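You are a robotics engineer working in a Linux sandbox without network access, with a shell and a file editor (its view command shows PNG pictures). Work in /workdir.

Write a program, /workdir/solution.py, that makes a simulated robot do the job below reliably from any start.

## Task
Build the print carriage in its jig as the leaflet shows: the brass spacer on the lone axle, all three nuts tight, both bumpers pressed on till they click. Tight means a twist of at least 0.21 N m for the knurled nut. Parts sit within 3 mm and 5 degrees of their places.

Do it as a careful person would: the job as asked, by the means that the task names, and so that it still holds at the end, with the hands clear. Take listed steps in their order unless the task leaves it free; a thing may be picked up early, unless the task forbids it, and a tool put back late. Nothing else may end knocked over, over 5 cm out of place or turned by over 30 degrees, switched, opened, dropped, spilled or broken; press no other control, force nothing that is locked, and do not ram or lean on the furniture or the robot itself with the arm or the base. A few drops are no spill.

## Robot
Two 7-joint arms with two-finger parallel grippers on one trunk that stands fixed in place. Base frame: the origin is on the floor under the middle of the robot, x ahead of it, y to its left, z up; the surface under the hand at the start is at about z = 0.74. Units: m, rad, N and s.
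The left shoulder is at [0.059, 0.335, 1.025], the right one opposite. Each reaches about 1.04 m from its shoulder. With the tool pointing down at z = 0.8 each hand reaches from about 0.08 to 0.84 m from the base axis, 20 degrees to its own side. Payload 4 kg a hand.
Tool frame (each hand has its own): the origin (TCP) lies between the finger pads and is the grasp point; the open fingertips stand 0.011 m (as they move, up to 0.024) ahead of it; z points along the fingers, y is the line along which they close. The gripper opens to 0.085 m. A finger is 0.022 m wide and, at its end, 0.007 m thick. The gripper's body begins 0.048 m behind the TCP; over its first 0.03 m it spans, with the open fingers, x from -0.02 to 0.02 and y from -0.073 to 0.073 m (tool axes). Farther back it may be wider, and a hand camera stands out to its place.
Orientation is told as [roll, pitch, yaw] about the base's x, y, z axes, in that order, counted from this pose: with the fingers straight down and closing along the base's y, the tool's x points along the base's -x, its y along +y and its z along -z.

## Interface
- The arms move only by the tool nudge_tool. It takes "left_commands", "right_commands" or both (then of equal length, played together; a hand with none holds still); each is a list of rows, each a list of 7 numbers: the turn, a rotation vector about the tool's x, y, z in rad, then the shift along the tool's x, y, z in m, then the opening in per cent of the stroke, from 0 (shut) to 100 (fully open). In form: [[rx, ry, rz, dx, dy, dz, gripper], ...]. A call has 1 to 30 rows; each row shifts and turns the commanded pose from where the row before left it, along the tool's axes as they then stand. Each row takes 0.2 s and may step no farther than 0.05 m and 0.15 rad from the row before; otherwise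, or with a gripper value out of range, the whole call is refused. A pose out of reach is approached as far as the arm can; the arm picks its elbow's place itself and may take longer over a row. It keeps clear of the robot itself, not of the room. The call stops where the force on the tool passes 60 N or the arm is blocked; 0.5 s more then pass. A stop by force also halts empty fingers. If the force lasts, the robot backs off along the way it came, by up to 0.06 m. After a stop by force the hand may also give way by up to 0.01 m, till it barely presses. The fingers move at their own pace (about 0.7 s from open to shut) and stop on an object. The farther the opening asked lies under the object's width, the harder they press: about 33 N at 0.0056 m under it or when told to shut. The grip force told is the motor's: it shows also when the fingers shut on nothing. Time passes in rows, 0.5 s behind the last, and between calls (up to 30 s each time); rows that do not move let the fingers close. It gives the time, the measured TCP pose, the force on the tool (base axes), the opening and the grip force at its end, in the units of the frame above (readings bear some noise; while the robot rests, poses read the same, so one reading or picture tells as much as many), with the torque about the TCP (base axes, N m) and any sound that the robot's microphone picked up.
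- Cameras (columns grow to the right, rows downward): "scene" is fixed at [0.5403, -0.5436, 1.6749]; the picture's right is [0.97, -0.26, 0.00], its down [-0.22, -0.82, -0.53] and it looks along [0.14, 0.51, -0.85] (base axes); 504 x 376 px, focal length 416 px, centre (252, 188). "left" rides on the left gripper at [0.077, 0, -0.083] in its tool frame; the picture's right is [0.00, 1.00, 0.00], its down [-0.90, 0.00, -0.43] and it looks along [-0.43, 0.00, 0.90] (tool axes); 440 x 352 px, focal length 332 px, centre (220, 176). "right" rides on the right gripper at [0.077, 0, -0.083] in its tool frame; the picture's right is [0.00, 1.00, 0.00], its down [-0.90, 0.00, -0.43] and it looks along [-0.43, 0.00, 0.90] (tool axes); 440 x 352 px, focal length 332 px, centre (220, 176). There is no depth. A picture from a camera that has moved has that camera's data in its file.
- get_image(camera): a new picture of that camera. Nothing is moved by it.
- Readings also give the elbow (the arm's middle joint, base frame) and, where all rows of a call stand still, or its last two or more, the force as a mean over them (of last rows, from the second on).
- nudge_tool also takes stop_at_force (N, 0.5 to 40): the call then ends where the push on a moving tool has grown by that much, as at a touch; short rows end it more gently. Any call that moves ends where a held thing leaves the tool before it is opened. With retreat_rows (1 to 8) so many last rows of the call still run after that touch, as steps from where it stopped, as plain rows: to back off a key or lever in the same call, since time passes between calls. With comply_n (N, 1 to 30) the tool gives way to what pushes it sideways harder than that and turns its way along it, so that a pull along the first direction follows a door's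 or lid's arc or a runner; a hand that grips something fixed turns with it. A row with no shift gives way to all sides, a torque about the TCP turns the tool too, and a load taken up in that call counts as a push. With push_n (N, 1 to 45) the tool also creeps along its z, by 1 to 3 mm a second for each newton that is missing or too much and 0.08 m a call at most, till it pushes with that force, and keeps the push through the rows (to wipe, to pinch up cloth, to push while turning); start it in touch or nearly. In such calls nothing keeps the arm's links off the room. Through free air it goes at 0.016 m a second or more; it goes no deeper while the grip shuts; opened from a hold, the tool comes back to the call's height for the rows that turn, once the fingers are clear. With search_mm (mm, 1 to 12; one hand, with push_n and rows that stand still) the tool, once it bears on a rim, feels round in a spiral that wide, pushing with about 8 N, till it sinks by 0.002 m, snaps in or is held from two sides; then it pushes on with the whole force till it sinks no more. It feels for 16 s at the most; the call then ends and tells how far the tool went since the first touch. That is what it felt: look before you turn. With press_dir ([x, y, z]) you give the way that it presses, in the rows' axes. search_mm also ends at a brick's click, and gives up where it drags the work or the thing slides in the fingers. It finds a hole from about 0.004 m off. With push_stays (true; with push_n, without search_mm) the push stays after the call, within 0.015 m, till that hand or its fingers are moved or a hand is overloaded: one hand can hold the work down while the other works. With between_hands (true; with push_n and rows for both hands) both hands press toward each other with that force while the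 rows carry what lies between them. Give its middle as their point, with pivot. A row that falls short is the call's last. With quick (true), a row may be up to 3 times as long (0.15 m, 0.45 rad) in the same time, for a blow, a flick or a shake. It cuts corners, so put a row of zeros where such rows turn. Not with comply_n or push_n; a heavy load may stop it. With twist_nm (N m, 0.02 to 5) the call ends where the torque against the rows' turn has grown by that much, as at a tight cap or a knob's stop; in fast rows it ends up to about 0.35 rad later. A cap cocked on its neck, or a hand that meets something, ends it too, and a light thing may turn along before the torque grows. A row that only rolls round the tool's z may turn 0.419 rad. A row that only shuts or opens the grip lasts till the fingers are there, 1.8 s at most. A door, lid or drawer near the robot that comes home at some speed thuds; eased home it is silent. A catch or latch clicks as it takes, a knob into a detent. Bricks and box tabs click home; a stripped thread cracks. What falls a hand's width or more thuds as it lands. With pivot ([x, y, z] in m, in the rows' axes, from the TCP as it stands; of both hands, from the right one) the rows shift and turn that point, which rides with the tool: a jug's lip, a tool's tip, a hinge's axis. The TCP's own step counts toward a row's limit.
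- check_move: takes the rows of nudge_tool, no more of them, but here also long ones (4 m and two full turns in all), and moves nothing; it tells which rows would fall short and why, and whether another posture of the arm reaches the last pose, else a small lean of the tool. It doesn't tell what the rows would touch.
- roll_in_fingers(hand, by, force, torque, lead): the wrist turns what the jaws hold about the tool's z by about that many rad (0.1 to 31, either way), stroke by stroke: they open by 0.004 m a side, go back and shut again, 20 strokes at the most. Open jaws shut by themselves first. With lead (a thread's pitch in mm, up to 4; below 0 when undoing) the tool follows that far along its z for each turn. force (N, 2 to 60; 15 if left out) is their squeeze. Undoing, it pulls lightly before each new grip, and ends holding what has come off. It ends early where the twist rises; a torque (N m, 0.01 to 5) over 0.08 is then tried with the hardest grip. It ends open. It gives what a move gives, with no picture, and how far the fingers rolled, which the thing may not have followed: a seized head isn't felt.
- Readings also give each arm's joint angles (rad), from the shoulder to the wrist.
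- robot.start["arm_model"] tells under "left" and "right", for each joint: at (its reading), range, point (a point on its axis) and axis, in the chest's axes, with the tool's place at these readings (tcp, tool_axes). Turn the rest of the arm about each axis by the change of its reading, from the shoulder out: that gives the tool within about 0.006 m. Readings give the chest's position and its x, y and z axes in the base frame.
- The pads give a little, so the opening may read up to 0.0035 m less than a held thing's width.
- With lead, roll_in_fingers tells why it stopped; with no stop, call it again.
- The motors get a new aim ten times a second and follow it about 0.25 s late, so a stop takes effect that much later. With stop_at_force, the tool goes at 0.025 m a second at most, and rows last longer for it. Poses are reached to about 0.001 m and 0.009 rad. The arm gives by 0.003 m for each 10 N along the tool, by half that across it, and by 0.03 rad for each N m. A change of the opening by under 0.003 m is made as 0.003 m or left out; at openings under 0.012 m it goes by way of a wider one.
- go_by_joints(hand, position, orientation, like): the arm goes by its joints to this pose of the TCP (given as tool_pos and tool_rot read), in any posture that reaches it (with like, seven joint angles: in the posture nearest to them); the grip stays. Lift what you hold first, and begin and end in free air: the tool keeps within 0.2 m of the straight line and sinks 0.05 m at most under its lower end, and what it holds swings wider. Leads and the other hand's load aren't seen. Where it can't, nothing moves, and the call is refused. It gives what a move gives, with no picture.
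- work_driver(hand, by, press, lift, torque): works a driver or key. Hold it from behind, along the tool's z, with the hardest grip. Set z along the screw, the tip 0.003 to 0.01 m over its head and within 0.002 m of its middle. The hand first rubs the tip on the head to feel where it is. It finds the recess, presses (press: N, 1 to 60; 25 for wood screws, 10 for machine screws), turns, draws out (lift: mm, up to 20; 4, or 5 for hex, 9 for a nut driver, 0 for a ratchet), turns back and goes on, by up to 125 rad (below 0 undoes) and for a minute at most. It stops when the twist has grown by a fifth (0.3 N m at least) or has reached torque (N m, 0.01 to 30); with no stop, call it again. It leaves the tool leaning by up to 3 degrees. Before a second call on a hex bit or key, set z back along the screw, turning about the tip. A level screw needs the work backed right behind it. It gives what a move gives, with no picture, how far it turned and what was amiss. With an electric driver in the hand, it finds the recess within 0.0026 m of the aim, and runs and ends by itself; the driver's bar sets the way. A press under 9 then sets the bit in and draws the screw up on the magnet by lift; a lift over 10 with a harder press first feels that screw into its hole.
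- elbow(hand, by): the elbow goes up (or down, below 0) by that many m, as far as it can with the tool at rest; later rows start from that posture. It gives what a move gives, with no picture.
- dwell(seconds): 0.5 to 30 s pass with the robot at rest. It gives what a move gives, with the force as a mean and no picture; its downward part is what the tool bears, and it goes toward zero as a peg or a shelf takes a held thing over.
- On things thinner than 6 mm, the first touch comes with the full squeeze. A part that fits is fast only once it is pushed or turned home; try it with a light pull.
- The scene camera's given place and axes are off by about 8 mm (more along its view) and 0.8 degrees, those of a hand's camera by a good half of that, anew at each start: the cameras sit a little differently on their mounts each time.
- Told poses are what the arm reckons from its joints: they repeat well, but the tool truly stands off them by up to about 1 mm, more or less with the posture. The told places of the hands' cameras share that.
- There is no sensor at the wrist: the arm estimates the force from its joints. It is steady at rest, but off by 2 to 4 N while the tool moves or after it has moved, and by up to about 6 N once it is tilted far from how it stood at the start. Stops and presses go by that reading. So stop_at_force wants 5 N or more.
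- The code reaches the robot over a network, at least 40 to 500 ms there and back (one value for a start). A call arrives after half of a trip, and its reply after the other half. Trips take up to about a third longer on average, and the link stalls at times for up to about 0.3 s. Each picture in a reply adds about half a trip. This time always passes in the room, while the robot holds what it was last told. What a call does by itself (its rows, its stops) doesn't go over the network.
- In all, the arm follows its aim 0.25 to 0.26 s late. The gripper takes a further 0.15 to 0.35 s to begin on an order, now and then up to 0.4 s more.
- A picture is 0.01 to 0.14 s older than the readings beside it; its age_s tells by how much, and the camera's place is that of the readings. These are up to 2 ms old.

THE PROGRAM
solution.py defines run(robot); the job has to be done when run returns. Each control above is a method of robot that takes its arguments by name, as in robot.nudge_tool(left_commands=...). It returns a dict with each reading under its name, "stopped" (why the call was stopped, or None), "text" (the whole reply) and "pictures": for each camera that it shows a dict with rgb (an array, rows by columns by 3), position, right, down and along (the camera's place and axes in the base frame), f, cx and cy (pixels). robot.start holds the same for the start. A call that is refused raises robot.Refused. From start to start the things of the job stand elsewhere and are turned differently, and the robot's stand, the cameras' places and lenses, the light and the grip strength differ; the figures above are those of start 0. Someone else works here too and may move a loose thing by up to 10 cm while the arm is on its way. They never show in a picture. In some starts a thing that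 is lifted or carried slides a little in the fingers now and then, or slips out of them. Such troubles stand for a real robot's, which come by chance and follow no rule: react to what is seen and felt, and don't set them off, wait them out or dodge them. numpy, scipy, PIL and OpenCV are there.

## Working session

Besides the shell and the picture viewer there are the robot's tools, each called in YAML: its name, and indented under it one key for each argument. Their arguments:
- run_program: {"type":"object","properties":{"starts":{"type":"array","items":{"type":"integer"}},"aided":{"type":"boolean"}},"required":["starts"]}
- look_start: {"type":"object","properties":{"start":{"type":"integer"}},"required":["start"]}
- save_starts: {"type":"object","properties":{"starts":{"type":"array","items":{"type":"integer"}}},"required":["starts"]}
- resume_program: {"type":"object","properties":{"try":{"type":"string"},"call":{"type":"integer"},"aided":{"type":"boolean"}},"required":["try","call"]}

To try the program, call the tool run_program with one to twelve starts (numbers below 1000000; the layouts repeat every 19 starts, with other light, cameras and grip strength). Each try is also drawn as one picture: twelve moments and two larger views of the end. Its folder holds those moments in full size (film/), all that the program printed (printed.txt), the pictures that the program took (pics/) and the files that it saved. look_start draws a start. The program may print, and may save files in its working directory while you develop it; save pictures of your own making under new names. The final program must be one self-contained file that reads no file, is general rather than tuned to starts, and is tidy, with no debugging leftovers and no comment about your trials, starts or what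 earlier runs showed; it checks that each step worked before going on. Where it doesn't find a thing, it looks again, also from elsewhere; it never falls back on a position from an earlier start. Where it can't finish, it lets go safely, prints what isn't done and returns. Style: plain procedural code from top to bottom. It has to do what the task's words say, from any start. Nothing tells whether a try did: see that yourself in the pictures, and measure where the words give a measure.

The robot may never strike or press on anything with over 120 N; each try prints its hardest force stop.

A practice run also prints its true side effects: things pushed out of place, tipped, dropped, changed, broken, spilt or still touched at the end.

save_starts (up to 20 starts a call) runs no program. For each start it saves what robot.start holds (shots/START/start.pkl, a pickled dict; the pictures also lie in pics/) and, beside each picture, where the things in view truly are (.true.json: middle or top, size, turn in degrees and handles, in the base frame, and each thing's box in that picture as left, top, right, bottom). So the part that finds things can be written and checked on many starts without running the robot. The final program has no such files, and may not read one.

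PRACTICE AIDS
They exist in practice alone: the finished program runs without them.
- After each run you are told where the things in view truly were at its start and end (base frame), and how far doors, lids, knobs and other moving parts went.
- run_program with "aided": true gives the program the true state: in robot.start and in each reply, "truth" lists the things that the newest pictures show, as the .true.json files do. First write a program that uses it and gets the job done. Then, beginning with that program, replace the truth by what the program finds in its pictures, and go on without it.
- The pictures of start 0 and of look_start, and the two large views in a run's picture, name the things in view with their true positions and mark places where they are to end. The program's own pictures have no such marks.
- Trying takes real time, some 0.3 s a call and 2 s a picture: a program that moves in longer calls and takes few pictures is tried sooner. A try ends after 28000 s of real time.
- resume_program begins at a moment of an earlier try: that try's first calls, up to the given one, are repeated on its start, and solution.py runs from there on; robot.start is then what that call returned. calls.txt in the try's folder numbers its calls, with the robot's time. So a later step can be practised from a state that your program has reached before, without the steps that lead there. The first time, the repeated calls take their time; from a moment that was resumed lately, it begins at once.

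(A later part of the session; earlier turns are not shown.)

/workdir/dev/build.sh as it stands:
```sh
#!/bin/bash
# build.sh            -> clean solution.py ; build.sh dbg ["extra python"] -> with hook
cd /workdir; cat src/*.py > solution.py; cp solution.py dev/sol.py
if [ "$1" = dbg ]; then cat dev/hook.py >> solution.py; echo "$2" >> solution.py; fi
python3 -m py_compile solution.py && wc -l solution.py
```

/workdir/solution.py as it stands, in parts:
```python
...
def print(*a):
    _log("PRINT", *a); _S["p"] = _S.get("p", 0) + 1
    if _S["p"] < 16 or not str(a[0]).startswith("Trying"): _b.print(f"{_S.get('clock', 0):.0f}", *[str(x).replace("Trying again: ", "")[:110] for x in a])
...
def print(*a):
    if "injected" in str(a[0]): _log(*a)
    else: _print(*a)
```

```bash
cd /workdir && cat src/bb_fallen.py src/c_motion.py src/d_looking.py
```

```text
# ---------------------------------------------------------------- fallen parts

def solid(kind):
    """A part as convex pieces, each a set of points about the part's middle."""
    if kind == "yoke":
        pieces = [[(*YOKE_CORNERS[corner], z) for corner in corners for z in (0, HEIGHT[kind])]
                  for corners in ((0, 1, 2, 7), (3, 4, 5, 6))]
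    else:
        pieces = [np.vstack([ring((0, 0), z, radius, 0, 0, count=6 if kind == "brass spacer" else 20)[:, :3]
                             for z, radius in piece]) for piece in PROFILE[kind]]
    return [np.array(piece) - [0, 0, HEIGHT[kind] / 2] for piece in pieces]


def resting_tilts(kind):
    """The tilts at which a part comes to rest on the level. A nut may also lie on the rims of its hub and head."""
    return np.radians({"yoke": [0], "nut": [0, 48, 90, 180]}.get(kind, [0, 90, 180]))


def block(centre, half, *heights):
    return np.array([(*(np.array(half) * quarter + centre), z) for quarter in QUARTERS for z in heights])


def post(centre, radius, *heights):
    return np.vstack([ring(centre, z, radius, 0, 0)[:, :3] for z in heights])


def filled(shape, pieces):
    """The share of each pixel that convex pieces cover. A piece is a set of points, as column and row."""
    canvas = np.zeros(shape[:2], np.uint8)
    for piece in pieces:
        if abs(piece).max() < 5000:
            cv2.fillConvexPoly(canvas, cv2.convexHull(np.int32(16 * piece)), 255, cv2.LINE_AA, 4)
    return canvas / np.float32(255)


def stands_out(view, face):
    """Where a picture differs from the smooth, evenly shaded grey of a face."""
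    if not face.any():
        return face
    terms = np.dstack([*np.indices(face.shape), np.ones(face.shape)])
    warmth, _, brightness = tint(view.rgb)
    level, plain = np.log(brightness), face
    for tolerance in (0.4, 0.25, 0.25):
        even = abs(level - terms @ np.linalg.lstsq(terms[plain], level[plain], rcond=None)[0]) < tolerance
        plain = face & even
    rough = face & (ndimage.gaussian_gradient_magnitude(level, 1.0) > 0.035)
    return ~even | ndimage.binary_closing(rough, iterations=3) | (abs(warmth - np.median(warmth[face])) > 0.15)


def strangeness(state, view):
    """For each pixel: 1 if it differs from what is known to be there, below 0 if it agrees, 0 if it cannot be told."""
    masks = colour_masks(view.rgb)
    verdict, bright = np.where(masks["table"], -1.0, 1.0), masks["yellow"] | masks["orange"]

    def covered(pieces, pose=state.jig):
        return filled(verdict.shape, [project(view, placed(piece, pose)) for piece in pieces])

    def top_face(pieces, pose=state.jig):
        top = covered([piece[piece[:, 2] == piece[:, 2].max()] for piece in pieces], pose) == 1
        return ndimage.binary_erosion(top, iterations=3, border_value=1)

    def paint(cover, strange, plain=0.0):
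        verdict[cover] = np.where(strange, 1.0, plain)[cover]

    def paint_slab(pieces, pose, strange, plain):
        paint(ndimage.binary_dilation(covered(pieces, pose) > 0, iterations=3), bright)
        paint(top_face(pieces, pose), strange, plain)

    base, plate = block(0, JIG_HALF, TABLE - PLATE_TOP, JIG_BASE), block(0, PLATE_HALF, JIG_BASE, 0)
    fittings = [*[block(middle, np.add(half, 0.002), JIG_BASE, 0) for middle, half in CLAMPS],
                *[post(bolt, 0.009, JIG_BASE, -0.012) for bolt in BOLTS]]
    rim = top_face([base]) & ~ndimage.binary_dilation(covered([plate, *fittings]) > 0, iterations=3)
    paint_slab([base], state.jig, stands_out(view, rim), -0.6)
    paint(covered(fittings) > 0, bright)
    paint_slab([plate], state.jig, ~masks["blue"], -1.0)
    paint(covered([*[post(screw, 0.0055, 0) for screw in SCREWS], *[post(peg, 0.006, 0, PEG_TOP) for peg in PEGS],
                   *[post(axle, 0.0075, 0, 0.03) for axle in AXLES]]) > 0, bright)
    for part in sorted(state.parts + state.fitted, key=lambda part: part.pose[2]):
        middle = raised(part.pose, HEIGHT[part.kind] / 2)
        if part.kind == "yoke":
            paint_slab(solid("yoke"), middle, ~masks["yellow"] & ~masks["table"], -1.0)
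            verdict[ndimage.binary_dilation(covered(solid("yoke"), middle) > 0, iterations=5) & masks["yellow"]] = -1.0
            paint(covered([post(axle, 0.006, HEIGHT["yoke"]) for axle in AXLES], part.pose) > 0, masks["orange"])
        else:
            other = bright & ~masks["yellow" if part.kind == "brass spacer" else "orange"]
            paint(covered([1.15 * piece for piece in solid(part.kind)], middle) > 0, other)
    paint(covered([post(axle, 0.0055, 0.03, AXLE_TOP) for axle in AXLES]) > 0, masks["orange"])
    return verdict


def with_evidence(state, view, kind):
    """The view, with how much each pixel speaks for the body of a stray part, and for a mark on its end."""
    masks, verdict = colour_masks(view.rgb), strangeness(state, view)
    colour = COLOUR_RING[kind][0]
    fitting = masks[colour] | masks["dim"] if colour in ("yellow", "orange") else ~(masks["yellow"] | masks["orange"])
    body = np.where((verdict > 0) & fitting, 1.0, np.minimum(verdict, -0.15))
    if kind == "wheel":
        mark = np.select([(masks["steel"] | masks["orange"]) & (verdict > 0), masks["dim"]], [2.0, -0.3], 0.2)
    else:
        mark = np.where(masks["dark"], 2.0, 0.0 if "spacer" in kind else -1.0)
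    return SimpleNamespace(**vars(view), evidence=np.float32(np.dstack([body, mark])))


def evidence_at(view, points):
    """The evidence for a body and for a mark, over a grid of points."""
    both = cv2.remap(view.evidence, project(view, points).astype(np.float32), None, cv2.INTER_LINEAR)
    return both.transpose(2, 0, 1) * in_sight(view, points)


def spot_patches(view, kind):
    """The places just over the table where a strange patch shows that is about as large as the part."""
    points = ground_grid(view, TABLE + 0.012, 0.3, 0.001)
    strange = evidence_at(view, points)[0] > 0
    radius = round(400 * WIDTH[kind])
    own = cv2.GaussianBlur(ring_mean(strange, 0, radius), (0, 0), 3)
    around = ring_mean(strange, 2 * radius + 6, 2 * radius + 10)
    return points[(own > 0.3) & (around < 0.4) & (own == cv2.dilate(own, np.ones((31, 31), np.uint8)))]


def triangulate(views, size, guess):
    """The point near a guess at which all views show the most of a stray part."""
    best = (-np.inf, guess)
    for height in np.arange(TABLE + 0.005, PLATE_TOP + 0.07, 0.003):
        points = grid([*guess[:2], height], 1.5 * size, size / 20)
        shares = [cv2.GaussianBlur(np.float32(evidence_at(view, points)[0] > 0), (0, 0), 6) for view in views]
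        score = np.prod(np.add(shares, 0.02), axis=0) * np.exp(-np.sum(((points - guess)[..., :2] / (2 * size)) ** 2, axis=-1))
        best = max(best, (score.max(), points.reshape(-1, 3)[score.argmax()]), key=lambda pair: pair[0])
    return best[1]


def shadow(eye, pieces, points):
    """The share of each cell of a grid that convex pieces hide from an eye."""
    corner, cell = points[0, 0], points[1, 0, 0] - points[0, 0, 0]
    return filled(points.shape, [(at_height(eye, piece, corner[2]) - corner)[:, 1::-1] / cell for piece in pieces])


def sunk(points, jig):
    """How deep points reach into the table, the jig's base or the plate."""
    x, y, z = relative(points, jig).T
    depths = [np.min([half_x - abs(x), half_y - abs(y), top - z], axis=0)
              for (half_x, half_y), top in ((JIG_HALF, JIG_BASE), (PLATE_HALF, 0.0))]
    return np.max([TABLE - points[:, 2], *depths])


def fit_fallen(views, jig, kind, guess):
    """The middle and the axes of a part that may lie any way near a guess, and the trust in them."""
    pieces = solid(kind)
    corners = np.vstack(pieces)
    size = np.ptp(corners)
    start = triangulate(views, size, guess)
    points = grid(start, 1.1 * size, size / 45)
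    maps = [evidence_at(view, points) for view in views]
    marks = [post((0, 0), radius, z - HEIGHT[kind] / 2) for z, radius in END_MARKS[kind]]
    area = sum(shadow(view.eye, [piece + start for piece in pieces], points).sum() for view in views)

    def unpack(values, attitude):
        return start + 0.004 * values[:3], (Rotation.from_rotvec(0.25 * values[3:]) * attitude).as_matrix()

    def agreement(middle, axes):
        gain = 0.0
        for view, (for_body, for_mark) in zip(views, maps):
            body = shadow(view.eye, [piece @ axes.T + middle for piece in pieces], points)
            shown = [mark for mark in marks if mark[0, 2] * ((view.eye - middle) @ axes[:, 2] - mark[0, 2]) > 0]
            mark = shadow(view.eye, [mark @ axes.T + middle for mark in shown], points)
            gain += np.sum((body - mark) * for_body + mark * for_mark)
        askew = min(0.25, *abs(np.arccos(axes[2, 2].clip(-1, 1)) - resting_tilts(kind)))
        return gain / area - 100 * max(sunk(corners @ axes.T + middle, jig) - 0.001, 0) - 0.08 * askew

    def improve(values, attitude, tries):
        result = minimize(lambda new: -agreement(*unpack(new, attitude)), values, method="Nelder-Mead",
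                          options={"initial_simplex": values + np.eye(7, 6), "maxfev": tries})
        return result.fun, result.x, attitude

    angles = [(tilt, turn) for tilt in resting_tilts(kind)
              for turn in np.arange(8 if kind == "yoke" or np.sin(tilt) > 0.1 else 1) * np.pi / 4]
    fits = [improve(np.zeros(6), Rotation.from_euler("yz", pair), 150) for pair in angles]
    fits = [improve(values, attitude, 300) for _, values, attitude in sorted(fits, key=lambda fit: fit[0])[:4]]
    misfit, values, attitude = min(fits, key=lambda fit: fit[0])
    middle, axes = unpack(values, attitude)
    spill = 0.0
    for view, (for_body, _) in zip(views, maps):
        body = shadow(view.eye, [piece @ axes.T + middle for piece in pieces], points) > 0
        fringe = ndimage.binary_dilation(body, iterations=10) & ~ndimage.binary_dilation(body, iterations=2)
        spill += np.maximum(for_body[fringe], 0).sum()
    return middle, axes, -misfit - spill / area


# ---------------------------------------------------------------- the arms

def hand_axes(pose):
    return Rotation.from_euler("xyz", pose[3:]).as_matrix() @ FINGERS_DOWN


def spun(pose, angle):
    """The pose of a hand that is turned back about its own axis."""
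    axes = hand_axes(pose) @ Rotation.from_euler("z", -angle).as_matrix()
    return np.r_[pose[:3], Rotation.from_matrix(axes @ FINGERS_DOWN).as_euler("xyz")]


def heading(hand, point):
    """The direction in which a point lies from the shoulder."""
    x, y = point[:2] - SHOULDER[hand][:2]
    return np.arctan2(y, x)


def twist(hand, pose):
    """How far the hand is turned outward from its arm's heading."""
    middle = np.mean(TWIST_RANGE)
    return middle + wrapped(SIDE[hand] * (pose[5] - heading(hand, pose)) - middle)


def hand_at(hand, point, turn, lean=0.0):
    """The pose of a hand at a point with this twist, and with its fingers tipped forward by the lean."""
    return np.r_[point[:3], 0.0, -lean, heading(hand, point) + SIDE[hand] * turn]


def within_reach(hand, pose):
    """The pose, shifted on the level as far as the arm's length asks."""
    arm = pose[:3] - WRIST_TO_TCP * hand_axes(pose)[:, 2] - SHOULDER[hand]
    radius = np.linalg.norm(arm[:2])
    allowed = np.clip(radius, REACH[0], np.sqrt(REACH[1] ** 2 - arm[2] ** 2))
    return pose + np.r_[arm[:2] * (allowed / radius - 1), 0, 0, 0, 0]


def reaches(hand, pose):
    return (TWIST_RANGE[0] <= twist(hand, pose) <= TWIST_RANGE[1] and SIDE[hand] * heading(hand, pose) > -0.95
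            and np.allclose(within_reach(hand, pose), pose))


def measured(state, hand):
    return np.r_[state.reply[hand + "_tool_pos"], state.reply[hand + "_tool_rot"]]


def width(state, hand):
    return state.reply[hand + "_width"]


def still_held(state, hand):
    return state.held is not None and width(state, hand) > state.held.span - 0.008


def nudge(state, hand, rows, **options):
    """Play rows with the present opening. Returns why the call was stopped, if it was."""
    rows = [[*map(float, row), 100 * state.opening[hand] / STROKE] for row in rows]
    state.reply = state.robot.nudge_tool(**{hand + "_commands": rows}, **options)
    for sound in re.findall(r"\b(snap|click|pop)\b", "".join(re.findall(r"heard:.*", state.reply["text"]))):
        state.clicked = sound != "pop"
    if state.reply["stopped"] or "push_n" in options:
        state.aim[hand] = measured(state, hand)
    return state.reply["stopped"]


def set_opening(state, hand, opening):
    state.opening[hand] = float(min(opening, STROKE))
    nudge(state, hand, [STILL])


def follow(state, hand, path, step=0.04, **options):
    """Go along a path of poses in even rows. Returns why the hand was stopped, if it was."""
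    path = np.array([state.aim[hand], *path])
    path[:, 5] = np.unwrap(path[:, 5])
    change = abs(np.diff(path, axis=0))
    effort = np.maximum(np.linalg.norm(change[:, :3], axis=1) / step, change[:, 3:].sum(axis=1) / 0.14)
    effort = np.r_[0, np.cumsum(effort)]
    marks = np.linspace(0, effort[-1], int(effort[-1]) + 2)
    poses = np.transpose([np.interp(marks, effort, column) for column in path.T])
    rows = [np.r_[Rotation.from_matrix(hand_axes(a).T @ hand_axes(b)).as_rotvec(), (b - a)[:3] @ hand_axes(a)]
            for a, b in zip(poses, poses[1:])] + [STILL]
    for first in range(0, len(rows), 30):
        stopped = nudge(state, hand, rows[first:first + 30], **options)
        if stopped:
            return stopped
    state.aim[hand] = path[-1]
    return None


def move(state, hand, *path, step=0.04):
    """Go along a path through free air."""
    stopped = follow(state, hand, path, step)
    if stopped:
        raise RuntimeError(f"the {hand} hand was stopped on its way: {stopped}")
    if state.held and not still_held(state, hand):
        raise RuntimeError(f"the {state.held.kind} is no longer in the fingers")
    if np.linalg.norm((measured(state, hand) - path[-1])[:3]) > 0.012:
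        state.aim[hand] = measured(state, hand)
        raise RuntimeError(f"the {hand} hand fell short of its goal")


def lower(state, hand, height, step=0.002):
    """Go straight down to a height, or until something is touched. Returns whether it was."""
    goal = raised(state.aim[hand], height - state.aim[hand][2])
    return bool(follow(state, hand, [goal], step, stop_at_force=7))


def jig_points(state):
    """Points on top of the jig, the plate and the parts fitted so far."""
    faces = [((0, 0), JIG_HALF, JIG_BASE), ((0, 0), PLATE_HALF, 0.0), *[(*clamp, 0.0) for clamp in CLAMPS]]
    faces = [[(x + dx, y + dy, z) for dx in np.linspace(-half_x, half_x, int(half_x / 0.003) + 2)
              for dy in np.linspace(-half_y, half_y, int(half_y / 0.003) + 2)] for (x, y), (half_x, half_y), z in faces]
    posts = [*[post(axle, 0.006, 0.01, 0.02, 0.03) for axle in AXLES], *[post(axle, 0.004, 0.04, AXLE_TOP) for axle in AXLES],
             *[post(peg, 0.005, PEG_TOP) for peg in PEGS], *[post(bolt, 0.005, -0.012) for bolt in BOLTS]]
    return np.vstack([placed(np.vstack(faces + posts), state.jig),
                      *[placed(outline(part.kind)[:, :3], part.pose) for part in state.fitted]])


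def at_safe_height(state, hand, poses):
    """The poses, raised clear of the loose parts and the jig. A load is carried no higher than it has to be."""
    points, held = jig_points(state), state.held
    for pose in poses:
        overhang = 0.25 * abs(pose[4])
        if held:
            overhang += 0.1 if held.kind == "yoke" else WIDTH[held.kind] / 2 + 0.018
            gaps = np.maximum(np.linalg.norm((points - pose[:3])[:, :2], axis=1) - overhang, 0)
            height = max(np.max(points[:, 2] + 0.012 - 1.2 * gaps), TABLE + 0.036) + held.offset[2]
        else:
            gap = box_distance(relative(pose[:3], state.jig), *PLATE_HALF) - overhang
            height = np.interp(gap, [0.035, 0.075], [PLATE_TOP + 0.102, TABLE + 0.065])
        yield within_reach(hand, raised(pose, max(height - pose[2], 0)))


def rise(state, hand):
    """Go up from a touch, and take the pose as it is then measured."""
    follow(state, hand, at_safe_height(state, hand, [state.aim[hand]]), 0.012)
    state.aim[hand] = measured(state, hand)


def drawn_back(state, hand, pose):
    """The pose, drawn toward the shoulder until it is no longer behind the jig, where the leaflet stands."""
    arm = pose[:2] - SHOULDER[hand][:2]
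    return pose - np.r_[arm * max(pose[0] - state.jig[0] - 0.04, 0) / arm[0], 0, 0, 0, 0]


def travel(state, hand, goal):
    """Go up, over to the goal and down. The hand turns only on the near side of the jig."""
    start = state.aim[hand]
    corners = [start, drawn_back(state, hand, start), drawn_back(state, hand, goal), goal]
    corners = [np.r_[pose[:3], twist(hand, pose), -pose[4]] for pose in corners]
    points = np.vstack([np.linspace(a, b, 40) for a, b in zip(corners, corners[1:])])
    path = list(at_safe_height(state, hand, [hand_at(hand, point, *point[3:]) for point in points]))
    if path[0][2] > start[2] + 0.002:
        move(state, hand, path[0], step=0.02)
    move(state, hand, *path, step=0.03 if state.held else 0.045)
    if path[-1][2] > goal[2] + 0.001:
        move(state, hand, goal, step=0.015)


def park_pose(hand):
    return hand_at(hand, np.array([0.38, 0.45 * SIDE[hand], 1.0]), 0.6)


def settle(state, hand):
    """Bring the arm by its joints into its parking posture, from which its pose is known exactly."""
    pose = park_pose(hand)
    state.reply = state.robot.go_by_joints(hand=hand, position=pose[:3].tolist(),
                                           orientation=pose[3:].tolist(), like=PARK_JOINTS)
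    state.aim[hand] = pose


def park(state, hand):
    if not np.array_equal(state.aim[hand], park_pose(hand)):
        travel(state, hand, park_pose(hand))
        settle(state, hand)


# ---------------------------------------------------------------- looking round

def take_picture(state, camera):
    return state.robot.get_image(camera=camera)["pictures"][camera]


def look(state, hand):
    return make_view(take_picture(state, hand), state.colour[hand], state.mount[hand], width(state, hand))


def pictures_from(state, hand, poses):
    pictures = []
    for pose in poses:
        travel(state, hand, within_reach(hand, pose))
        pictures.append(take_picture(state, hand))
    return pictures


def find_plate(state):
    """The plate's rough pose, from the scene camera or else from a hand held high."""
    picture = state.robot.start["pictures"]["scene"]
    plate = spot_plate(make_view(picture, ground_colour([picture], np.inf), np.zeros(6), np.inf))
    for hand, side in SIDE.items():
        for x, y in ((0.42, 0.05), (0.54, 0.05), (0.54, 0.25), (0.42, 0.25)):
            if plate is None:
                move(state, hand, hand_at(hand, np.array([x, side * y, 1.08]), 0.3))
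                picture = take_picture(state, hand)
                plate = spot_plate(make_view(picture, ground_colour([picture]), np.zeros(6)))
        move(state, hand, park_pose(hand))
    if plate is None:
        raise RuntimeError("the carriage plate is nowhere to be seen")
    return plate


def survey_poses(state, hand, scatter=0.0):
    """Poses from which a hand sees its side of the table; with scatter, other ones each time."""
    poses = []
    for x, y, lean in ((-0.17, 0.38, 0.0), (0.06, 0.40, 0.15), (0.06, 0.22, 0.15), (0.06, 0.04, 0.15),
                       (-0.17, 0.04, 0.0), (-0.17, 0.21, 0.0)):
        back, aside, turn, tip = scatter * state.dice.uniform([0, -0.08, 0, -0.1], [0.06, 0.08, 0.6, 0.3])
        point = np.array([state.jig[0] + x - back, state.jig[1] / 2 + SIDE[hand] * (y + aside), TABLE + 0.24])
        poses.append(hand_at(hand, point, 0.25 + turn, lean + tip))
    return poses


def calibration_poses(state, hand):
    """Poses that show the plate from both its ends, from two heights and with the hand turned."""
    return [hand_at(hand, placed([x, SIDE[hand] * y, z], state.jig), turn)
            for x, y, z, turn in ((-0.02, 0.05, 0.16, 0.3), (-0.02, -0.04, 0.11, 0.3), (0, 0, 0.125, 1.8), (0, 0, 0.125, 3.2))]


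def part_distance(part, points):
    """How far points lie outside a part, seen from above."""
    points = relative(points, part.pose)
    if part.kind == "yoke":
        return yoke_distance(points)
    return np.linalg.norm(points[..., :2], axis=-1) - WIDTH[part.kind] / 2


def plausible(state, part):
    """Whether a part can stand as it was seen: beside the jig, and not where taking it has failed twice."""
    room = 0.0 if part.kind == "yoke" else WIDTH[part.kind] / 2 - 0.003
    return (box_distance(relative(part.pose[:3], state.jig), *JIG_HALF) > room
            and sum(np.linalg.norm((part.pose[:3] - place)[:2]) < 0.012 for place in state.failures) < 2
            and not (part.kind == "yoke" and any(other.kind == "yoke" for other in state.fitted)))


def take_note(state, view, *expected):
    """Bring the list of loose parts and the map of the open table up to date. Returns the parts seen."""
    state.open_table |= ndimage.binary_opening(colours(view, state.ground)["table"], iterations=2)
    tops = [state.ground[part_distance(part, state.ground) <= 0] + [0, 0, HEIGHT[part.kind]] for part in state.parts]
    state.parts = [part for part, top in zip(state.parts, tops) if colours(view, top[None])["table"].mean() < 0.7]
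    seen = [part for part in spot_parts(view, expected) if plausible(state, part)]
    for new in seen:
        alike = [old for old in state.parts
                 if old.kind == new.kind == "yoke" or np.linalg.norm((old.pose - new.pose)[:2]) < 0.018]
        if new.trust > 0.6 or all(new.trust > old.trust for old in alike):
            state.parts = [old for old in state.parts if not any(old is other for other in alike)] + [new]
        if new.trust > 0.6 or new.kind != "yoke":
            state.open_table |= part_distance(new, state.ground) < 0.012
    return seen


def get_bearings(state, hand):
    """Calibrate a hand's camera on the plate, and note what lies on its side of the table."""
    pictures = pictures_from(state, hand, survey_poses(state, hand))
    state.colour[hand] = ground_colour(pictures)
    for _ in range(3):
        close_ups = pictures_from(state, hand, calibration_poses(state, hand))
        views = [make_view(picture, state.colour[hand], np.zeros(6)) for picture in close_ups]
        guesses = [state.jig, *[pose for pose in map(spot_plate, views) if pose is not None][:1]]
        fits = [calibrate(views, np.r_[guess[:3], wrapped(guess[3] + turn)]) for guess in guesses for turn in (0, np.pi)]
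        state.mount[hand], state.jig, share = max(fits, key=lambda fit: fit[2])
        if share > 0.7:
            break
    else:
        raise RuntimeError(f"the {hand} camera does not make out the plate")
    state.plate[hand] = state.jig
    for picture in pictures + close_ups:
        take_note(state, make_view(picture, state.colour[hand], state.mount[hand]))
    state.open_table |= box_distance(relative(state.ground, state.jig), *JIG_HALF) < 0.012
    park(state, hand)


def parts_of(state, kind):
    return [part for part in state.parts if part.kind == kind]


def over_table(state, point):
    """Whether a point lies over the open table or the jig, or in a small gap of their map."""
    known = ndimage.binary_closing(state.open_table, iterations=10)
    return known[np.linalg.norm((state.ground - point)[..., :2], axis=-1) < 0.009].all()


def strays(state, view, kind):
    """The places on the open table or the jig where a fallen part of this kind may lie, the likeliest first."""
    places = []
    for patch in spot_patches(with_evidence(state, view, kind), kind):
        on_plate = at_height(view.eye, patch, PLATE_TOP + 0.025)
        places.append(on_plate if box_distance(relative(on_plate, state.jig), *PLATE_HALF) < 0.005 else patch)
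    origin = view.tcp if state.missed is None else state.missed
    places = [place for place in places if over_table(state, place)
              and min(np.linalg.norm((place - shoulder)[:2]) for shoulder in SHOULDER.values()) < 0.92]
    return sorted(places, key=lambda place: np.linalg.norm(place - origin))
```

```bash
cd /workdir && cat src/e_plan.py
```

```text
# ---------------------------------------------------------------- planning

def make_grip(kind, lean, tips, turn, symmetry=1, span=None, slack=0.008, cost=0.0):
    """A hold with the fingertips round a point of a part's own frame, and opened by a slack before they shut.

    Its offset is that of the TCP from the part, in the hand's level axes."""
    span = span or WIDTH[kind]
    lead = tip_lead(span)
    offset = turned(tips, -turn) + [(0.015 - lead) * np.sin(lean), 0, 0.011 * abs(np.sin(lean)) + lead * np.cos(lean)]
    return SimpleNamespace(kind=kind, lean=lean, offset=offset, turn=turn, symmetry=symmetry,
                           span=span, slack=slack, cost=cost)


def fitting_grips(kind, lean):
    """The holds in which a part can be fitted: the yoke by its stem, the brass spacer by its flats."""
    if kind == "yoke":
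        return [make_grip(kind, lean, [0.004, 0, TIP_GAP[kind]], turn) for turn in (0, np.pi)]
    return [make_grip(kind, lean, [0, 0, TIP_GAP[kind]], np.pi / 6, 6 if kind == "brass spacer" else 24)]


def fallen_grips(part, lean):
    """The holds for a fallen part. The less sure ones cost more: off its middle, shallow, or with little slack."""
    kind, aslant = part.kind, np.sin(part.tilt)
    for slack, tight in ((0.008, 0.0), (0.004, 1.0)):
        if kind == "yoke":
            for x, y, turn in YOKE_HOLDS:
                tips = relative(part.waist + part.axes @ [x, y, 0], part.pose) - [0, 0, 0.003]
                for way in (turn, turn + np.pi):
                    yield make_grip(kind, lean, tips, way, slack=slack, cost=tight + 20 * np.hypot(x - 0.018, y))
            continue
        holds = [(0.0, 2, WIDTH[kind], tight) if aslant > 0.25 else
                 (np.pi / 6, 6 if kind == "brass spacer" else 24, WIDTH[kind], tight)]
        holds += [(np.pi / 2, 2, HEIGHT[kind], tight + 1.5)] * int(aslant > 0.95)
        waist = part.waist[2] - part.pose[2]
        for (turn, symmetry, span, cost), shift, depth in product(holds, (0, 0.004, -0.004, 0.007, -0.007), (0.009, 0.004)):
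            tips = turned([shift, 0, max(waist - depth, 0.002)], turn)
            yield make_grip(kind, lean, tips, turn, symmetry, span, slack, cost + 200 * (abs(shift) + 0.009 - depth))


def fetching_grips(part, lean):
    """The holds in which a part can be taken up."""
    if part.tilt is not None:
        return fallen_grips(part, lean)
    by_bar = [make_grip("yoke", lean, [0.034, y, TIP_GAP["yoke"]], turn)
              for y in (0.03, -0.03) for turn in (np.pi / 2, -np.pi / 2) if part.kind == "yoke"]
    return fitting_grips(part.kind, lean) + by_bar


def holding_pose(grip, pose):
    """The pose of the hand that holds a part at this pose."""
    yaw = pose[3] + grip.turn
    return np.r_[pose[:3] + turned(grip.offset, yaw), 0.0, -grip.lean, yaw]


def held_pose(grip, pose):
    """The pose of the part that a hand at this pose holds."""
    return np.r_[pose[:3] - turned(grip.offset, pose[5]), pose[5] - grip.turn]


def known_points(state, target=None):
    """Points on top of the jig and of all parts but the target."""
    parts = [placed(outline(part.kind)[:, :3], part.pose) for part in state.parts if part is not target]
    return np.vstack([jig_points(state), *parts])


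def obstacles(state, target=None):
    """Points on top of all that is in the way. What is not known is taken to rise steeply."""
    depth = MAP_CELL * ndimage.distance_transform_edt(~state.open_table)
    shell = (depth > MAP_CELL) & (depth < 0.12)
    unknown = state.ground[shell] + np.outer(2.5 * depth[shell], [0, 0, 1])
    return np.vstack([unknown, known_points(state, target), *state.bumps])


def crowding(pose, grip, points):
    """A cost for what comes near the opened fingers, their links, the camera or the wrist."""
    lead, lean = tip_lead(grip.span), abs(pose[4])
    lowest = pose[2] - lead * np.cos(lean) - 0.011 * np.sin(lean)
    near = (np.linalg.norm(points[:, :2] - pose[:2], axis=1) < 0.2 + 0.25 * lean) & (points[:, 2] > lowest - 0.001)
    points = (points[near] - pose[:3]) @ hand_axes(pose)
    points[:, 1] = abs(points[:, 1])
    boxes = [((-0.011, grip.span / 2, -0.02), (0.011, grip.span / 2 + grip.slack + 0.01, lead)),
             ((-0.02, 0, -0.09), (0.02, 0.073, -0.02)), ((0.02, 0, -0.115), (0.1, 0.025, -0.07)),
             ((-0.055, 0, -0.25 - 0.15 * lean), (0.085, 0.05, -0.09))]
    gaps = np.array([np.linalg.norm(points - np.clip(points, low, high), axis=1).min(initial=1) for low, high in boxes])
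    return np.sum(2 * np.maximum(1 - gaps / 0.02, 0) ** 2 + 10 * np.maximum(1 - gaps / 0.004, 0))


def best_pose(hand, grip, pose, lift, points=None):
    """The cost and pose of the best way to hold a part at this pose and lift it so far; infinite if there is none."""
    options = [(np.inf, None)]
    for turn in np.arange(grip.symmetry) * 2 * np.pi / grip.symmetry:
        option = holding_pose(grip, pose + [0, 0, 0, turn])
        if reaches(hand, raised(option, lift)):
            cost = 0.15 * abs(twist(hand, option) - 0.4) + 2 * max(-SIDE[hand] * heading(hand, option) - 0.5, 0)
            options.append((grip.cost + cost + (0 if points is None else crowding(option, grip, points)), option))
    return min(options, key=lambda option: option[0])


def seat_pose(state, hand, seat):
    return np.r_[placed(seat, state.plate[hand]), state.plate[hand][3]]


def seat_depth(kind, seat):
    """How far a part goes down over its peg or axle."""
    return (PEG_TOP if kind == "bumper" else AXLE_TOP) - seat[2]


def ways_to_fit(state, kind, seat):
    """The ways to reach a seat: cost, hand, grip and the part's pose there. A nut is best turned upright."""
    for hand in SIDE:
        for lean in (0.0, 0.02, 0.04, 0.06, 0.08, 0.1):
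            for grip in fitting_grips(kind, lean):
                cost, pose = best_pose(hand, grip, seat_pose(state, hand, seat), seat_depth(kind, seat) + 0.004)
                if cost < np.inf:
                    yield cost + lean * (200 if kind == "nut" else 20), hand, grip, held_pose(grip, pose)


def way_to_fetch(part, points):
    """The best hand and grip for taking a part up, with its cost."""
    best = (np.inf, None, None)
    for lean in sorted(np.arange(-15, 16, 1 if part.tilt is None else 5) * 0.04, key=abs):
        for hand, grip in product(SIDE, fetching_grips(part, lean)):
            if grip.cost + 4 * abs(lean) < best[0]:
                cost, _ = best_pose(hand, grip, part.pose, 0.03, points)
                best = min(best, (cost + 4 * abs(lean), hand, grip), key=lambda way: way[0])
    return best


def plan_move(state, kind, seats):
    """The next move: a part goes to a seat, or first to a place where the hand that will fit it can take it."""
    parts, ways = parts_of(state, kind), [list(ways_to_fit(state, kind, seat)) for seat in seats]
    plans = []
    for part in parts:
        points = obstacles(state, part)
        fetch_cost, fetcher, fetch_grip = way_to_fetch(part, points)
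        plans.append([])
        for seat, fits in zip(seats, ways):
            fit_cost, fitter, *_ = min(fits, key=lambda way: way[0], default=(np.inf, None))
            plan = SimpleNamespace(cost=fetch_cost + fit_cost + 3, part=part, hand=fetcher, grip=fetch_grip,
                                   seat=None, fitter=fitter)
            for cost, hand, grip, goal in fits:
                if cost < plan.cost:
                    cost += best_pose(hand, grip, part.pose, 0.03, points)[0]
                if cost < plan.cost:
                    plan = SimpleNamespace(cost=cost, part=part, hand=hand, grip=grip, seat=seat, goal=goal)
            plans[-1].append(plan)
    pairs = zip(*linear_sum_assignment([[min(plan.cost, 1000) for plan in row] for row in plans]))
    plan = min((plans[row][column] for row, column in pairs), key=lambda plan: plan.cost)
    if plan.cost == np.inf:
        state.parts = [part for part in state.parts if part.kind != kind]
        raise RuntimeError(f"no {kind} can be brought to its seat from where it was seen")
    return plan


def free_spots(state, hand, points, room):
    """Places for the TCP over the table with so much room round them, the nearest first."""
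    spots = grid([state.jig[0] - 0.04, 0, TABLE + state.held.offset[2]], 0.5, 0.01).reshape(-1, 3)
    spots = spots[abs(spots[:, 0] - state.jig[0] + 0.04) < 0.15]
    spots = spots[cKDTree(np.vstack([points, *state.failures])[:, :2]).query(spots[:, :2])[0] > room]
    return spots[np.argsort(np.linalg.norm(spots - state.aim[hand][:3], axis=1))]


def resting_pose(state, hand, fitter):
    """The hand's pose for setting its part down on the nearest free spot that the fitter reaches with ease."""
    grip, points = state.held, obstacles(state)
    tree, edge = cKDTree(points[:, :2]), outline(grip.kind)[:, :3]
    for room in (0.035, 0.022, 0.01):
        for spot in free_spots(state, hand, points, room + 0.01):
            pose = hand_at(hand, spot, np.clip(twist(hand, state.aim[hand]), 0.25, 5.1), grip.lean)
            if (0.32 < np.linalg.norm((spot - SHOULDER[fitter])[:2]) < 0.67
                    and SIDE[fitter] * heading(fitter, spot) > -0.85 and reaches(hand, raised(pose, 0.04))
                    and tree.query(placed(edge, held_pose(grip, pose))[:, :2])[0].min() > room
                    and crowding(pose, grip, points) < 1):
                return pose
    raise RuntimeError(f"there is no room to set the {grip.kind} down")


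def tipping_pose(state, hand):
    """The hand's pose for setting its part down where the hand has room to lean far to both sides."""
    points = obstacles(state)
    for room, limit in ((0.06, 1), (0.04, 3)):
        for spot in free_spots(state, hand, points, room)[::3]:
            for turn in (1.6, 2.0, 1.2):
                poses = [hand_at(hand, spot, turn, lean) for lean in (0.0, *TIPPING)]
                if (SIDE[hand] * spot[1] > 0.1 and all(reaches(hand, raised(pose, 0.05)) for pose in poses)
                        and all(crowding(pose, state.held, points) < limit for pose in poses)):
                    return poses[0]
    raise RuntimeError(f"there is no room to turn the {state.held.kind} over")


def quarter_turn(kind, upright, leans, heights):
    """The hand's poses before and after a quarter turn of a part, about where it would stand upright.

    The part's waist lies at these heights then, and as deep in the fingers as the table allows."""
    sin, cos = np.sin(leans), np.cos(leans)
    x, z = np.linalg.solve(np.c_[sin, cos], 0.011 * abs(sin) + tip_lead(WIDTH[kind]) * cos - heights + [0.0015, 0])
    waists = [np.r_[upright[:2], TABLE + height, 0, -lean, upright[5]] for lean, height in zip(leans, heights)]
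    return [waist - np.r_[hand_axes(waist) @ [x, 0, z], 0, 0, 0] for waist in waists]
```

```bash
cd /workdir && cat src/f_job.py
```

```text
# ---------------------------------------------------------------- taking up and setting down

def give_up_on(state, part, reason):
    """Strike off a part that is not as it was seen, so that it is looked for anew."""
    state.parts = [other for other in state.parts if other is not part]
    state.missed = part.pose[:3]
    state.failures.append(state.missed)
    raise RuntimeError(f"the {part.kind} {reason}")


def confirm(state, hand, part, pose):
    """Look at a part from behind its holding pose. Returns it as seen now, if it is still there."""
    travel(state, hand, within_reach(hand, pose - np.r_[0.08 * hand_axes(pose)[:, 2], 0, 0, 0]))
    state.parts = [other for other in state.parts if other is not part]
    for seen in take_note(state, look(state, hand), part):
        if seen.kind == part.kind and np.linalg.norm((seen.pose - part.pose)[:2]) < 0.02:
            return seen
    give_up_on(state, part, "is no longer where it was seen")


def grasp(state, hand, part, grip, pose):
    """Lower the open fingers round a part, and shut them on it."""
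    if lower(state, hand, pose[2], 0.004) and measured(state, hand)[2] > pose[2] + (0.003 if part.tilt is None else 0.005):
        tips = [(0, side * (width(state, hand) / 2 + 0.004), tip_lead(grip.span)) for side in (1, -1)]
        state.bumps.append(measured(state, hand)[:3] + tips @ hand_axes(pose).T)
        give_up_on(state, part, "is not clear for the fingers")
    set_opening(state, hand, 0.0)
    if not -0.006 < width(state, hand) - grip.span < (0.0015 if part.tilt is None else 0.007):
        give_up_on(state, part, "is not squarely in the fingers")
    offset = turned(measured(state, hand)[:3] - part.pose[:3], -pose[5])
    state.held = SimpleNamespace(**{**vars(grip), "offset": np.array([offset[0], grip.offset[1], offset[2]])})
    state.parts = [other for other in state.parts if other is not part]
    state.bumps = []


def pick_up(state, hand, part, grip):
    kind = part.kind
    set_opening(state, hand, STROKE)
    part = confirm(state, hand, part, best_pose(hand, grip, part.pose, 0.03, obstacles(state, part))[1])
    _, pose = best_pose(hand, grip, part.pose, 0.03, obstacles(state, part))
    if pose is None:
        raise RuntimeError(f"the {kind} has to be taken another way")
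    hover = raised(pose, 0.027 - TIP_GAP[kind])
    state.opening[hand] = grip.span + (0.02 if kind == "brass spacer" else 0.016)
    if abs(wrapped(hover[5] - state.aim[hand][5])) < 0.6:
        move(state, hand, hover, step=0.02)
    else:
        travel(state, hand, hover)
    seen, trust = locate(look(state, hand), kind, part.pose, 0.005)
    if trust < 0.5 or np.linalg.norm((seen - part.pose)[:2]) > 0.004:
        give_up_on(state, part, "is not between the fingers")
    move(state, hand, hover + np.r_[(seen - part.pose)[:2], 0, 0, 0, 0])
    part.pose = seen
    grasp(state, hand, part, grip, pose)


def ease_fingers(state, hand, by):
    """Open the fingers a little. If their part is gone already, note where it was missed."""
    if state.held and not still_held(state, hand):
        state.missed = state.aim[hand][:3]
    state.held = None
    set_opening(state, hand, max(width(state, hand) + by, state.opening[hand]))


def let_go(state, hand):
    ease_fingers(state, hand, 0.012)
    rise(state, hand)


def put_on_table(state, hand, pose):
    """Carry the held part until it stands on the table with the hand at this pose."""
    travel(state, hand, raised(pose, 0.015))
    lower(state, hand, pose[2] - 0.006)
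    state.parts.append(standing_part(state.held.kind, held_pose(state.held, pose), 0.5))


def set_down(state, hand, fitter):
    put_on_table(state, hand, resting_pose(state, hand, fitter))
    let_go(state, hand)


def stand_back(state, *hands):
    """Set down what is held, and park the arms."""
    for hand in hands:
        if not np.array_equal(state.aim[hand], park_pose(hand)):
            if still_held(state, hand):
                rise(state, hand)
                set_down(state, hand, hand)
            else:
                let_go(state, hand)
            park(state, hand)


# ---------------------------------------------------------------- getting a lost part back

def search_poses(state):
    """Hands and poses to look from: where a part was missed, round the jig, and then ever new places."""
    hands = sorted(SIDE, key=lambda hand: 0 if state.missed is None else np.linalg.norm(state.missed - SHOULDER[hand]))
    if state.missed is not None:
        close, high = [hand_at(hands[0], np.r_[state.missed[:2], TABLE + z], 0.3, 0.1) for z in (0.15, 0.25)]
        yield hands[0], close
        yield hands[0], drawn_back(state, hands[0], high)
    for hand in hands * 3:
        for pose in calibration_poses(state, hand)[::3] + survey_poses(state, hand, 1.0):
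            yield hand, pose


def examine(state, hand, kind, guess):
    """The fallen part near a guess, as three views from round it show it; None if they show none that rests on something.

    Its pose is under its waist, and the yaw of a tilted round part is the way that its top points."""
    points, corners, grip = obstacles(state), np.vstack(solid(kind)), fitting_grips(kind, 0.0)[0]
    radius = np.ptp(corners) / 2
    poses = [within_reach(hand, hand_at(hand, raised(guess, 0.075 + radius), turn)) for turn in (0.3, 1.9, 3.5, 1.1, 5.0, 2.7)]
    poses = sorted(poses, key=lambda pose: round(crowding(pose, grip, points)))[:3]
    if crowding(poses[-1], grip, points) > 8:
        return None
    views = [with_evidence(state, make_view(picture, state.colour[hand], state.mount[hand]), kind)
             for picture in pictures_from(state, hand, sorted(poses, key=lambda pose: twist(hand, pose)))]
    middle, axes, trust = fit_fallen(views, state.jig, kind, guess)
    lowest, known = middle[2] + min(corners @ axes[2]), known_points(state)
    support = known[np.linalg.norm((known - middle)[:, :2], axis=1) < radius + 0.005, 2].max(initial=TABLE)
    if trust < 0.19 or lowest > support + 0.008 or not over_table(state, middle):
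        return None
    waist, tilt = middle + (WAIST[kind] - HEIGHT[kind] / 2) * axes[:, 2], np.arccos(axes[2, 2].clip(-1, 1))
    x, y, _ = axes[:, 2 if np.sin(tilt) > 0.25 and kind != "yoke" else 0]
    pose = np.r_[waist[:2], max(lowest, TABLE), np.arctan2(y, x)]
    return SimpleNamespace(kind=kind, pose=pose, trust=trust, tilt=tilt, waist=waist, axes=axes)


def turns_to_stand(part):
    """The turns, of a quarter at the most, that stand a part up which would not fall upright by itself."""
    if part.tilt > 2.7 and part.kind in ONE_WAY_UP:
        return [np.pi / 2, np.pi / 2]
    if (0.5 if part.kind == "nut" else 1.15) < part.tilt < 2.0:
        return [min(part.tilt, np.pi / 2)]
    return []


def turn_upright(state, hand, turns, leans):
    """Set the held part down, and stand it up by these turns, each in a new hold of the leaning hand."""
    grip, upright = state.held, tipping_pose(state, hand)
    put_on_table(state, hand, upright)
    upright[:2] = held_pose(grip, upright)[:2]
    heights = np.array([HEIGHT[grip.kind] - WAIST[grip.kind], WIDTH[grip.kind] / 2, WAIST[grip.kind]])[-1 - len(turns):]
    for count, turn in enumerate(turns):
        before, after = quarter_turn(grip.kind, upright, leans * turn / (np.pi / 2), heights[count:count + 2])
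        ease_fingers(state, hand, 0.006)
        move(state, hand, raised(state.aim[hand], 0.008), raised(before, 0.008), step=0.005)
        lower(state, hand, before[2])
        set_opening(state, hand, 0.0)
        state.held = grip
        move(state, hand, raised(before, 0.025), raised(after, 0.025), raised(after, 0.008), step=0.01)
        lower(state, hand, after[2] - 0.004)
    ease_fingers(state, hand, 0.008)
    move(state, hand, raised(state.aim[hand], 0.05), raised(upright, 0.07), step=0.015)


def rescue(state, part):
    """Take up a fallen part, and put it on the open table: upright, where the hold allows."""
    state.open_table |= part_distance(part, state.ground) < 0.012
    points = obstacles(state)
    _, hand, grip = way_to_fetch(part, points)
    if hand is None:
        raise RuntimeError(f"the fallen {part.kind} is out of reach")
    stand_back(state, *[other for other in SIDE if other != hand])
    _, pose = best_pose(hand, grip, part.pose, 0.03, points)
    state.opening[hand] = grip.span + 2 * grip.slack
    travel(state, hand, raised(pose, 0.035))
    grasp(state, hand, part, grip, pose)
    rise(state, hand)
    state.examined = []
    turns = turns_to_stand(part)
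    if turns and grip.lean == 0 and grip.span == WIDTH[part.kind]:
        top_ahead = len(turns) == 1 and np.cos(part.pose[3] - pose[5]) > 0
        turn_upright(state, hand, turns, TIPPING[::-1] if top_ahead else TIPPING)
    else:
        set_down(state, hand, hand)


def search(state, kind, count):
    """Look from place after place until so many parts of this kind stand ready, or a fallen one is put right."""
    for hand, pose in search_poses(state):
        if len(parts_of(state, kind)) >= count:
            break
        stand_back(state, *[other for other in SIDE if other != hand])
        state.opening[hand] = STROKE
        travel(state, hand, within_reach(hand, pose))
        view = look(state, hand)
        take_note(state, view)
        state.parts = [part for part in state.parts if part.kind != kind or part.trust >= 0.5]
        for guess in strays(state, view, kind):
            tries = sum(np.linalg.norm((guess - old)[:2]) < 0.015 for old in state.examined)
            if len(parts_of(state, kind)) < count and tries < 2:
                state.examined.append(guess)
                part = examine(state, hand, kind, guess)
                if part:
                    state.missed = part.pose[:3]
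                    rescue(state, part)
                    break
    state.missed = None
    stand_back(state, *SIDE)


# ---------------------------------------------------------------- fitting

def press(state, hand, push, rows, **options):
    """Press straight down with a force. Returns why the call ended, if it did so early."""
    down = -hand_axes(state.aim[hand])[2]
    return nudge(state, hand, [STILL] * rows, push_n=push, press_dir=down.tolist(), **options) or ""


def bring_over(state, hand, pose, depth):
    """Carry the held part to just over its peg or axle, and take up the arm's slack."""
    travel(state, hand, within_reach(hand, raised(pose, depth + 0.012)))
    near = raised(pose, depth + 0.004)
    move(state, hand, near, step=0.003)
    state.aim[hand][[0, 1, 5]] = measured(state, hand)[[0, 1, 5]]
    move(state, hand, near)


def slide_on(state, hand, height, slack):
    """Lower the held part until it rests with the hand near this height. Where it is caught, feel for the hole."""
    for _ in range(8):
        before = measured(state, hand)[2]
        lower(state, hand, height - 0.006)
        if not still_held(state, hand):
            break
        resting = measured(state, hand)[2] > before - 0.002
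        if measured(state, hand)[2] < height + (slack if resting else 0.0025):
            return
        if resting:
            press(state, hand, 12, 2, search_mm=4)
    raise RuntimeError(f"the {state.held.kind} does not go down onto its seat")


def press_home(state, hand, pose):
    """Press a bumper home with the shut fingertips, which cannot pull it off again as a grip can."""
    top = raised(pose, HEIGHT["bumper"] - TIP_GAP["bumper"])
    ease_fingers(state, hand, 0.012)
    for push in (32, 45, 45):
        follow(state, hand, [raised(state.aim[hand], top[2] + 0.012 - state.aim[hand][2])], 0.008)
        state.aim[hand] = measured(state, hand)
        set_opening(state, hand, 0.0)
        move(state, hand, raised(top, 0.01))
        lower(state, hand, top[2] - 0.004)
        press(state, hand, push, 12)
        if state.clicked:
            return
    raise RuntimeError("the bumper does not click")


def set_on_thread(state, hand, height):
    """Lower the held nut over its axle's tip. One that stood on the tip would fall off, so it feels for the hole."""
    lower(state, hand, height - 0.006)
    gap = measured(state, hand)[2] - height
    entered = -0.003 < gap < 0.001
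    for _ in range(3):
        if not entered and gap > 0 and still_held(state, hand):
            entered = "sank" in press(state, hand, 12, 2, search_mm=4)
    if not (entered and still_held(state, hand)):
        raise RuntimeError("the nut does not go onto its axle")


def turn_nut(state, hand, top, rolled, way):
    """Turn a nut one stroke down its thread, or up, with the wrist well inside its range. Returns why it stopped."""
    now, middle = SIDE[hand] * (np.array([twist(hand, state.aim[hand]), NUT_TWIST]) - twist(hand, top))
    pose = raised(top, -np.clip(PITCH * rolled / (2 * np.pi), 0, NUT_TRAVEL))
    set_opening(state, hand, WIDTH["nut"] + 0.012)
    move(state, hand, *[spun(pose, angle) for angle in np.linspace(now, middle + way * NUT_STROKE / 2, 6)[1:]])
    state.reply = state.robot.roll_in_fingers(hand=hand, by=way * NUT_STROKE, lead=way * 1000 * PITCH, torque=NUT_TORQUE)
    state.aim[hand], state.opening[hand] = measured(state, hand), width(state, hand)
    return state.reply["stopped"] or ""


def screw_down(state, hand, top):
    """Turn the held nut down its thread until it is tight. One that jams or never gets tight is undone again."""
    grip, rolled = state.held, 0.0
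    state.held = None
    for _ in range(18):
        reason = turn_nut(state, hand, top, rolled, 1)
        rolled += state.reply["fingers rolled"]
        if "nothing" in reason or width(state, hand) < WIDTH["nut"] / 2:
            raise RuntimeError("the nut has come off its axle")
        if "rose to the torque" in reason or "too hard" in reason:
            if rolled > 0.7 * 2 * np.pi * NUT_TRAVEL / PITCH:
                return
            break
    for left in np.arange(rolled, -2 * NUT_STROKE, -NUT_STROKE):
        if turn_nut(state, hand, top, left, -1):
            break
    set_opening(state, hand, 0.0)
    state.held = grip
    raise RuntimeError("the nut does not run down its thread")


def seen_seated(state, hand, kind, seat):
    """Whether a picture shows a part of this kind on the seat."""
    pose = seat_pose(state, hand, seat)
    colour, inner, outer = COLOUR_RING[kind]
    state.opening[hand] = STROKE
    for turn in (0.4, 1.2):
        travel(state, hand, within_reach(hand, hand_at(hand, raised(pose[:3], 0.08), turn)))
        view = look(state, hand)
        seen, trust = locate(view, kind, pose, 0.004)
        share = colour_share(view, pose, HEIGHT[kind], (inner + outer) / 2000, colour)
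        if (share > 0.6 and trust > 0.3 or trust > 0.5) and np.linalg.norm((seen - pose)[:2]) < 0.003:
            return True
    return False


def take_nut_again(state, hand, grip, seat, goal):
    """Take hold of a nut that has slipped onto the top of its thread."""
    let_go(state, hand)
    if not seen_seated(state, hand, "nut", raised(np.array(seat), NUT_TRAVEL)):
        raise RuntimeError("the nut has slipped out and is not on its axle")
    nut = standing_part("nut", raised(goal, NUT_TRAVEL), 1.0)
    state.opening[hand] = grip.span + 2 * grip.slack
    travel(state, hand, within_reach(hand, raised(holding_pose(grip, nut.pose), 0.02)))
    grasp(state, hand, nut, grip, holding_pose(grip, nut.pose))


def fit(state, hand, grip, seat, goal):
    """Fit the held part. One that slips out over its axle may still come to sit right."""
    kind, pose = grip.kind, holding_pose(state.held, goal)
    try:
        bring_over(state, hand, pose, seat_depth(kind, seat))
        state.clicked = False
        if kind == "nut":
            set_on_thread(state, hand, pose[2] + NUT_TRAVEL)
        else:
            slide_on(state, hand, pose[2], 0.007 if kind == "bumper" else 0.01)
    except RuntimeError:
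        if still_held(state, hand) or kind == "bumper" or np.linalg.norm((state.aim[hand] - pose)[:2]) > 0.02:
            raise
        if kind == "nut":
            take_nut_again(state, hand, grip, seat, goal)
    state.missed = goal[:3]
    if kind == "bumper":
        press_home(state, hand, holding_pose(grip, goal))
    if kind == "nut":
        screw_down(state, hand, holding_pose(grip, raised(goal, NUT_TRAVEL)))
    let_go(state, hand)
    if not seen_seated(state, hand, kind, seat):
        raise RuntimeError(f"the {kind} is not seen on its seat")
    state.missed = None
    state.fitted.append(standing_part(kind, goal, 1.0))


# ---------------------------------------------------------------- the job

def do_step(state, kind, seats):
    """Fit a part of this kind to each of the seats. Returns the seats that stay empty."""
    seats = list(seats)
    for _ in range(8 * len(seats) + 6):
        try:
            stand_back(state, *SIDE)
            if seats and (state.missed is not None or not parts_of(state, kind)):
                search(state, kind, len(seats))
            if not seats or not parts_of(state, kind):
                break
            plan = plan_move(state, kind, seats)
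            pick_up(state, plan.hand, plan.part, plan.grip)
            if plan.seat is None:
                set_down(state, plan.hand, plan.fitter)
            else:
                fit(state, plan.hand, plan.grip, plan.seat, plan.goal)
                seats.remove(plan.seat)
            park(state, plan.hand)
        except (RuntimeError, state.robot.Refused) as trouble:
            print(f"Trying again: {trouble}.")
    return seats


def inspect(state):
    """Whether a last look from above shows that the nuts are all still on the carriage."""
    unseen = [part for part in state.fitted if part.kind == "nut"]
    state.opening["right"] = STROKE
    for turn in (0.3, 1.6):
        if unseen:
            travel(state, "right", within_reach("right", hand_at("right", placed([-0.02, 0, 0.19], state.jig), turn)))
            view = look(state, "right")
            unseen = [nut for nut in unseen if locate(view, "nut", nut.pose, 0.004)[1] < 0.4]
    return not unseen


def run(robot):
    state = SimpleNamespace(robot=robot, reply=robot.start, aim={}, opening=dict.fromkeys(SIDE, STROKE), held=None,
                            clicked=False, colour={}, mount={}, plate={}, parts=[], fitted=[], missed=None, examined=[],
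                            bumps=[], failures=[], dice=np.random.default_rng(0))
    steps = list(STEPS)
    try:
        for hand in SIDE:
            settle(state, hand)
        state.jig = find_plate(state)
        state.ground = grid([*state.jig[:2], TABLE], 0.7, MAP_CELL)
        state.open_table = np.zeros(state.ground.shape[:2], bool)
        for hand in SIDE:
            get_bearings(state, hand)
        while steps and not do_step(state, *steps[0]):
            steps.pop(0)
        stand_back(state, *SIDE)
        if not inspect(state):
            steps = steps or STEPS[-1:]
    except (RuntimeError, robot.Refused) as trouble:
        print(f"Giving up: {trouble}.")
    if steps:
        print("Not done:", ", ".join(kind + "s" * (len(seats) > 1) for kind, seats in steps))
    else:
        print("The carriage is built.")
```

```bash
cd /workdir && dev/build.sh && awk 'length > 120 {print FILENAME": "FNR": "length}' src/*.py; python3 -m pyflakes solution.py 2>&1 | head; python3 - <<'E'
import re,ast
s=open('/workdir/solution.py').read()
t=ast.parse(s)
names=[n.name for n in t.body if isinstance(n,ast.FunctionDef)]
for n in t.body:
    if isinstance(n,ast.Assign):
        for x in ast.walk(n.targets[0]):
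            if isinstance(x,ast.Name): names.append(x.id)
for n in names:
    if len(re.findall(r'\b'+n+r'\b',s))<2: print('unused',n)
for f in ast.walk(t):
    if isinstance(f,ast.FunctionDef):
        st={x.id for x in ast.walk(f) if isinstance(x,ast.Name) and isinstance(x.ctx,ast.Store)}|{a.arg for a in f.args.args}
        ld={x.id for x in ast.walk(f) if isinstance(x,ast.Name) and isinstance(x.ctx,ast.Load)}
        u=st-ld-{'_'}
        if u: print(f.name,u)
E
grep -l Traceback runs/*/printed.txt | head -20; cat dev/ed.py
```

```text
1571 solution.py
src/b_vision.py: 132: 121
src/b_vision.py: 293: 123
src/bb_fallen.py: 128: 127
src/c_motion.py: 115: 126
src/d_looking.py: 51: 127
src/d_looking.py: 94: 121
src/e_plan.py: 37: 124
src/f_job.py: 25: 123
src/f_job.py: 111: 122
src/f_job.py: 116: 127
src/f_job.py: 273: 121
python3.13: No module named pyflakes
spot_yoke {'count'}
runs/009_start0/printed.txt
runs/009_start12/printed.txt
runs/009_start21/printed.txt
runs/009_start28/printed.txt
runs/009_start34/printed.txt
runs/009_start48/printed.txt
runs/009_start7/printed.txt
def sub(p, old, new):
    s=open(p).read(); assert s.count(old)==1,(p,old,s.count(old)); open(p,'w').write(s.replace(old,new))
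A,V,F,M,L,P,J=['src/'+n+'.py' for n in ('a_head','b_vision','bb_fallen','c_motion','d_looking','e_plan','f_job')]; H='dev/hook.py'
```

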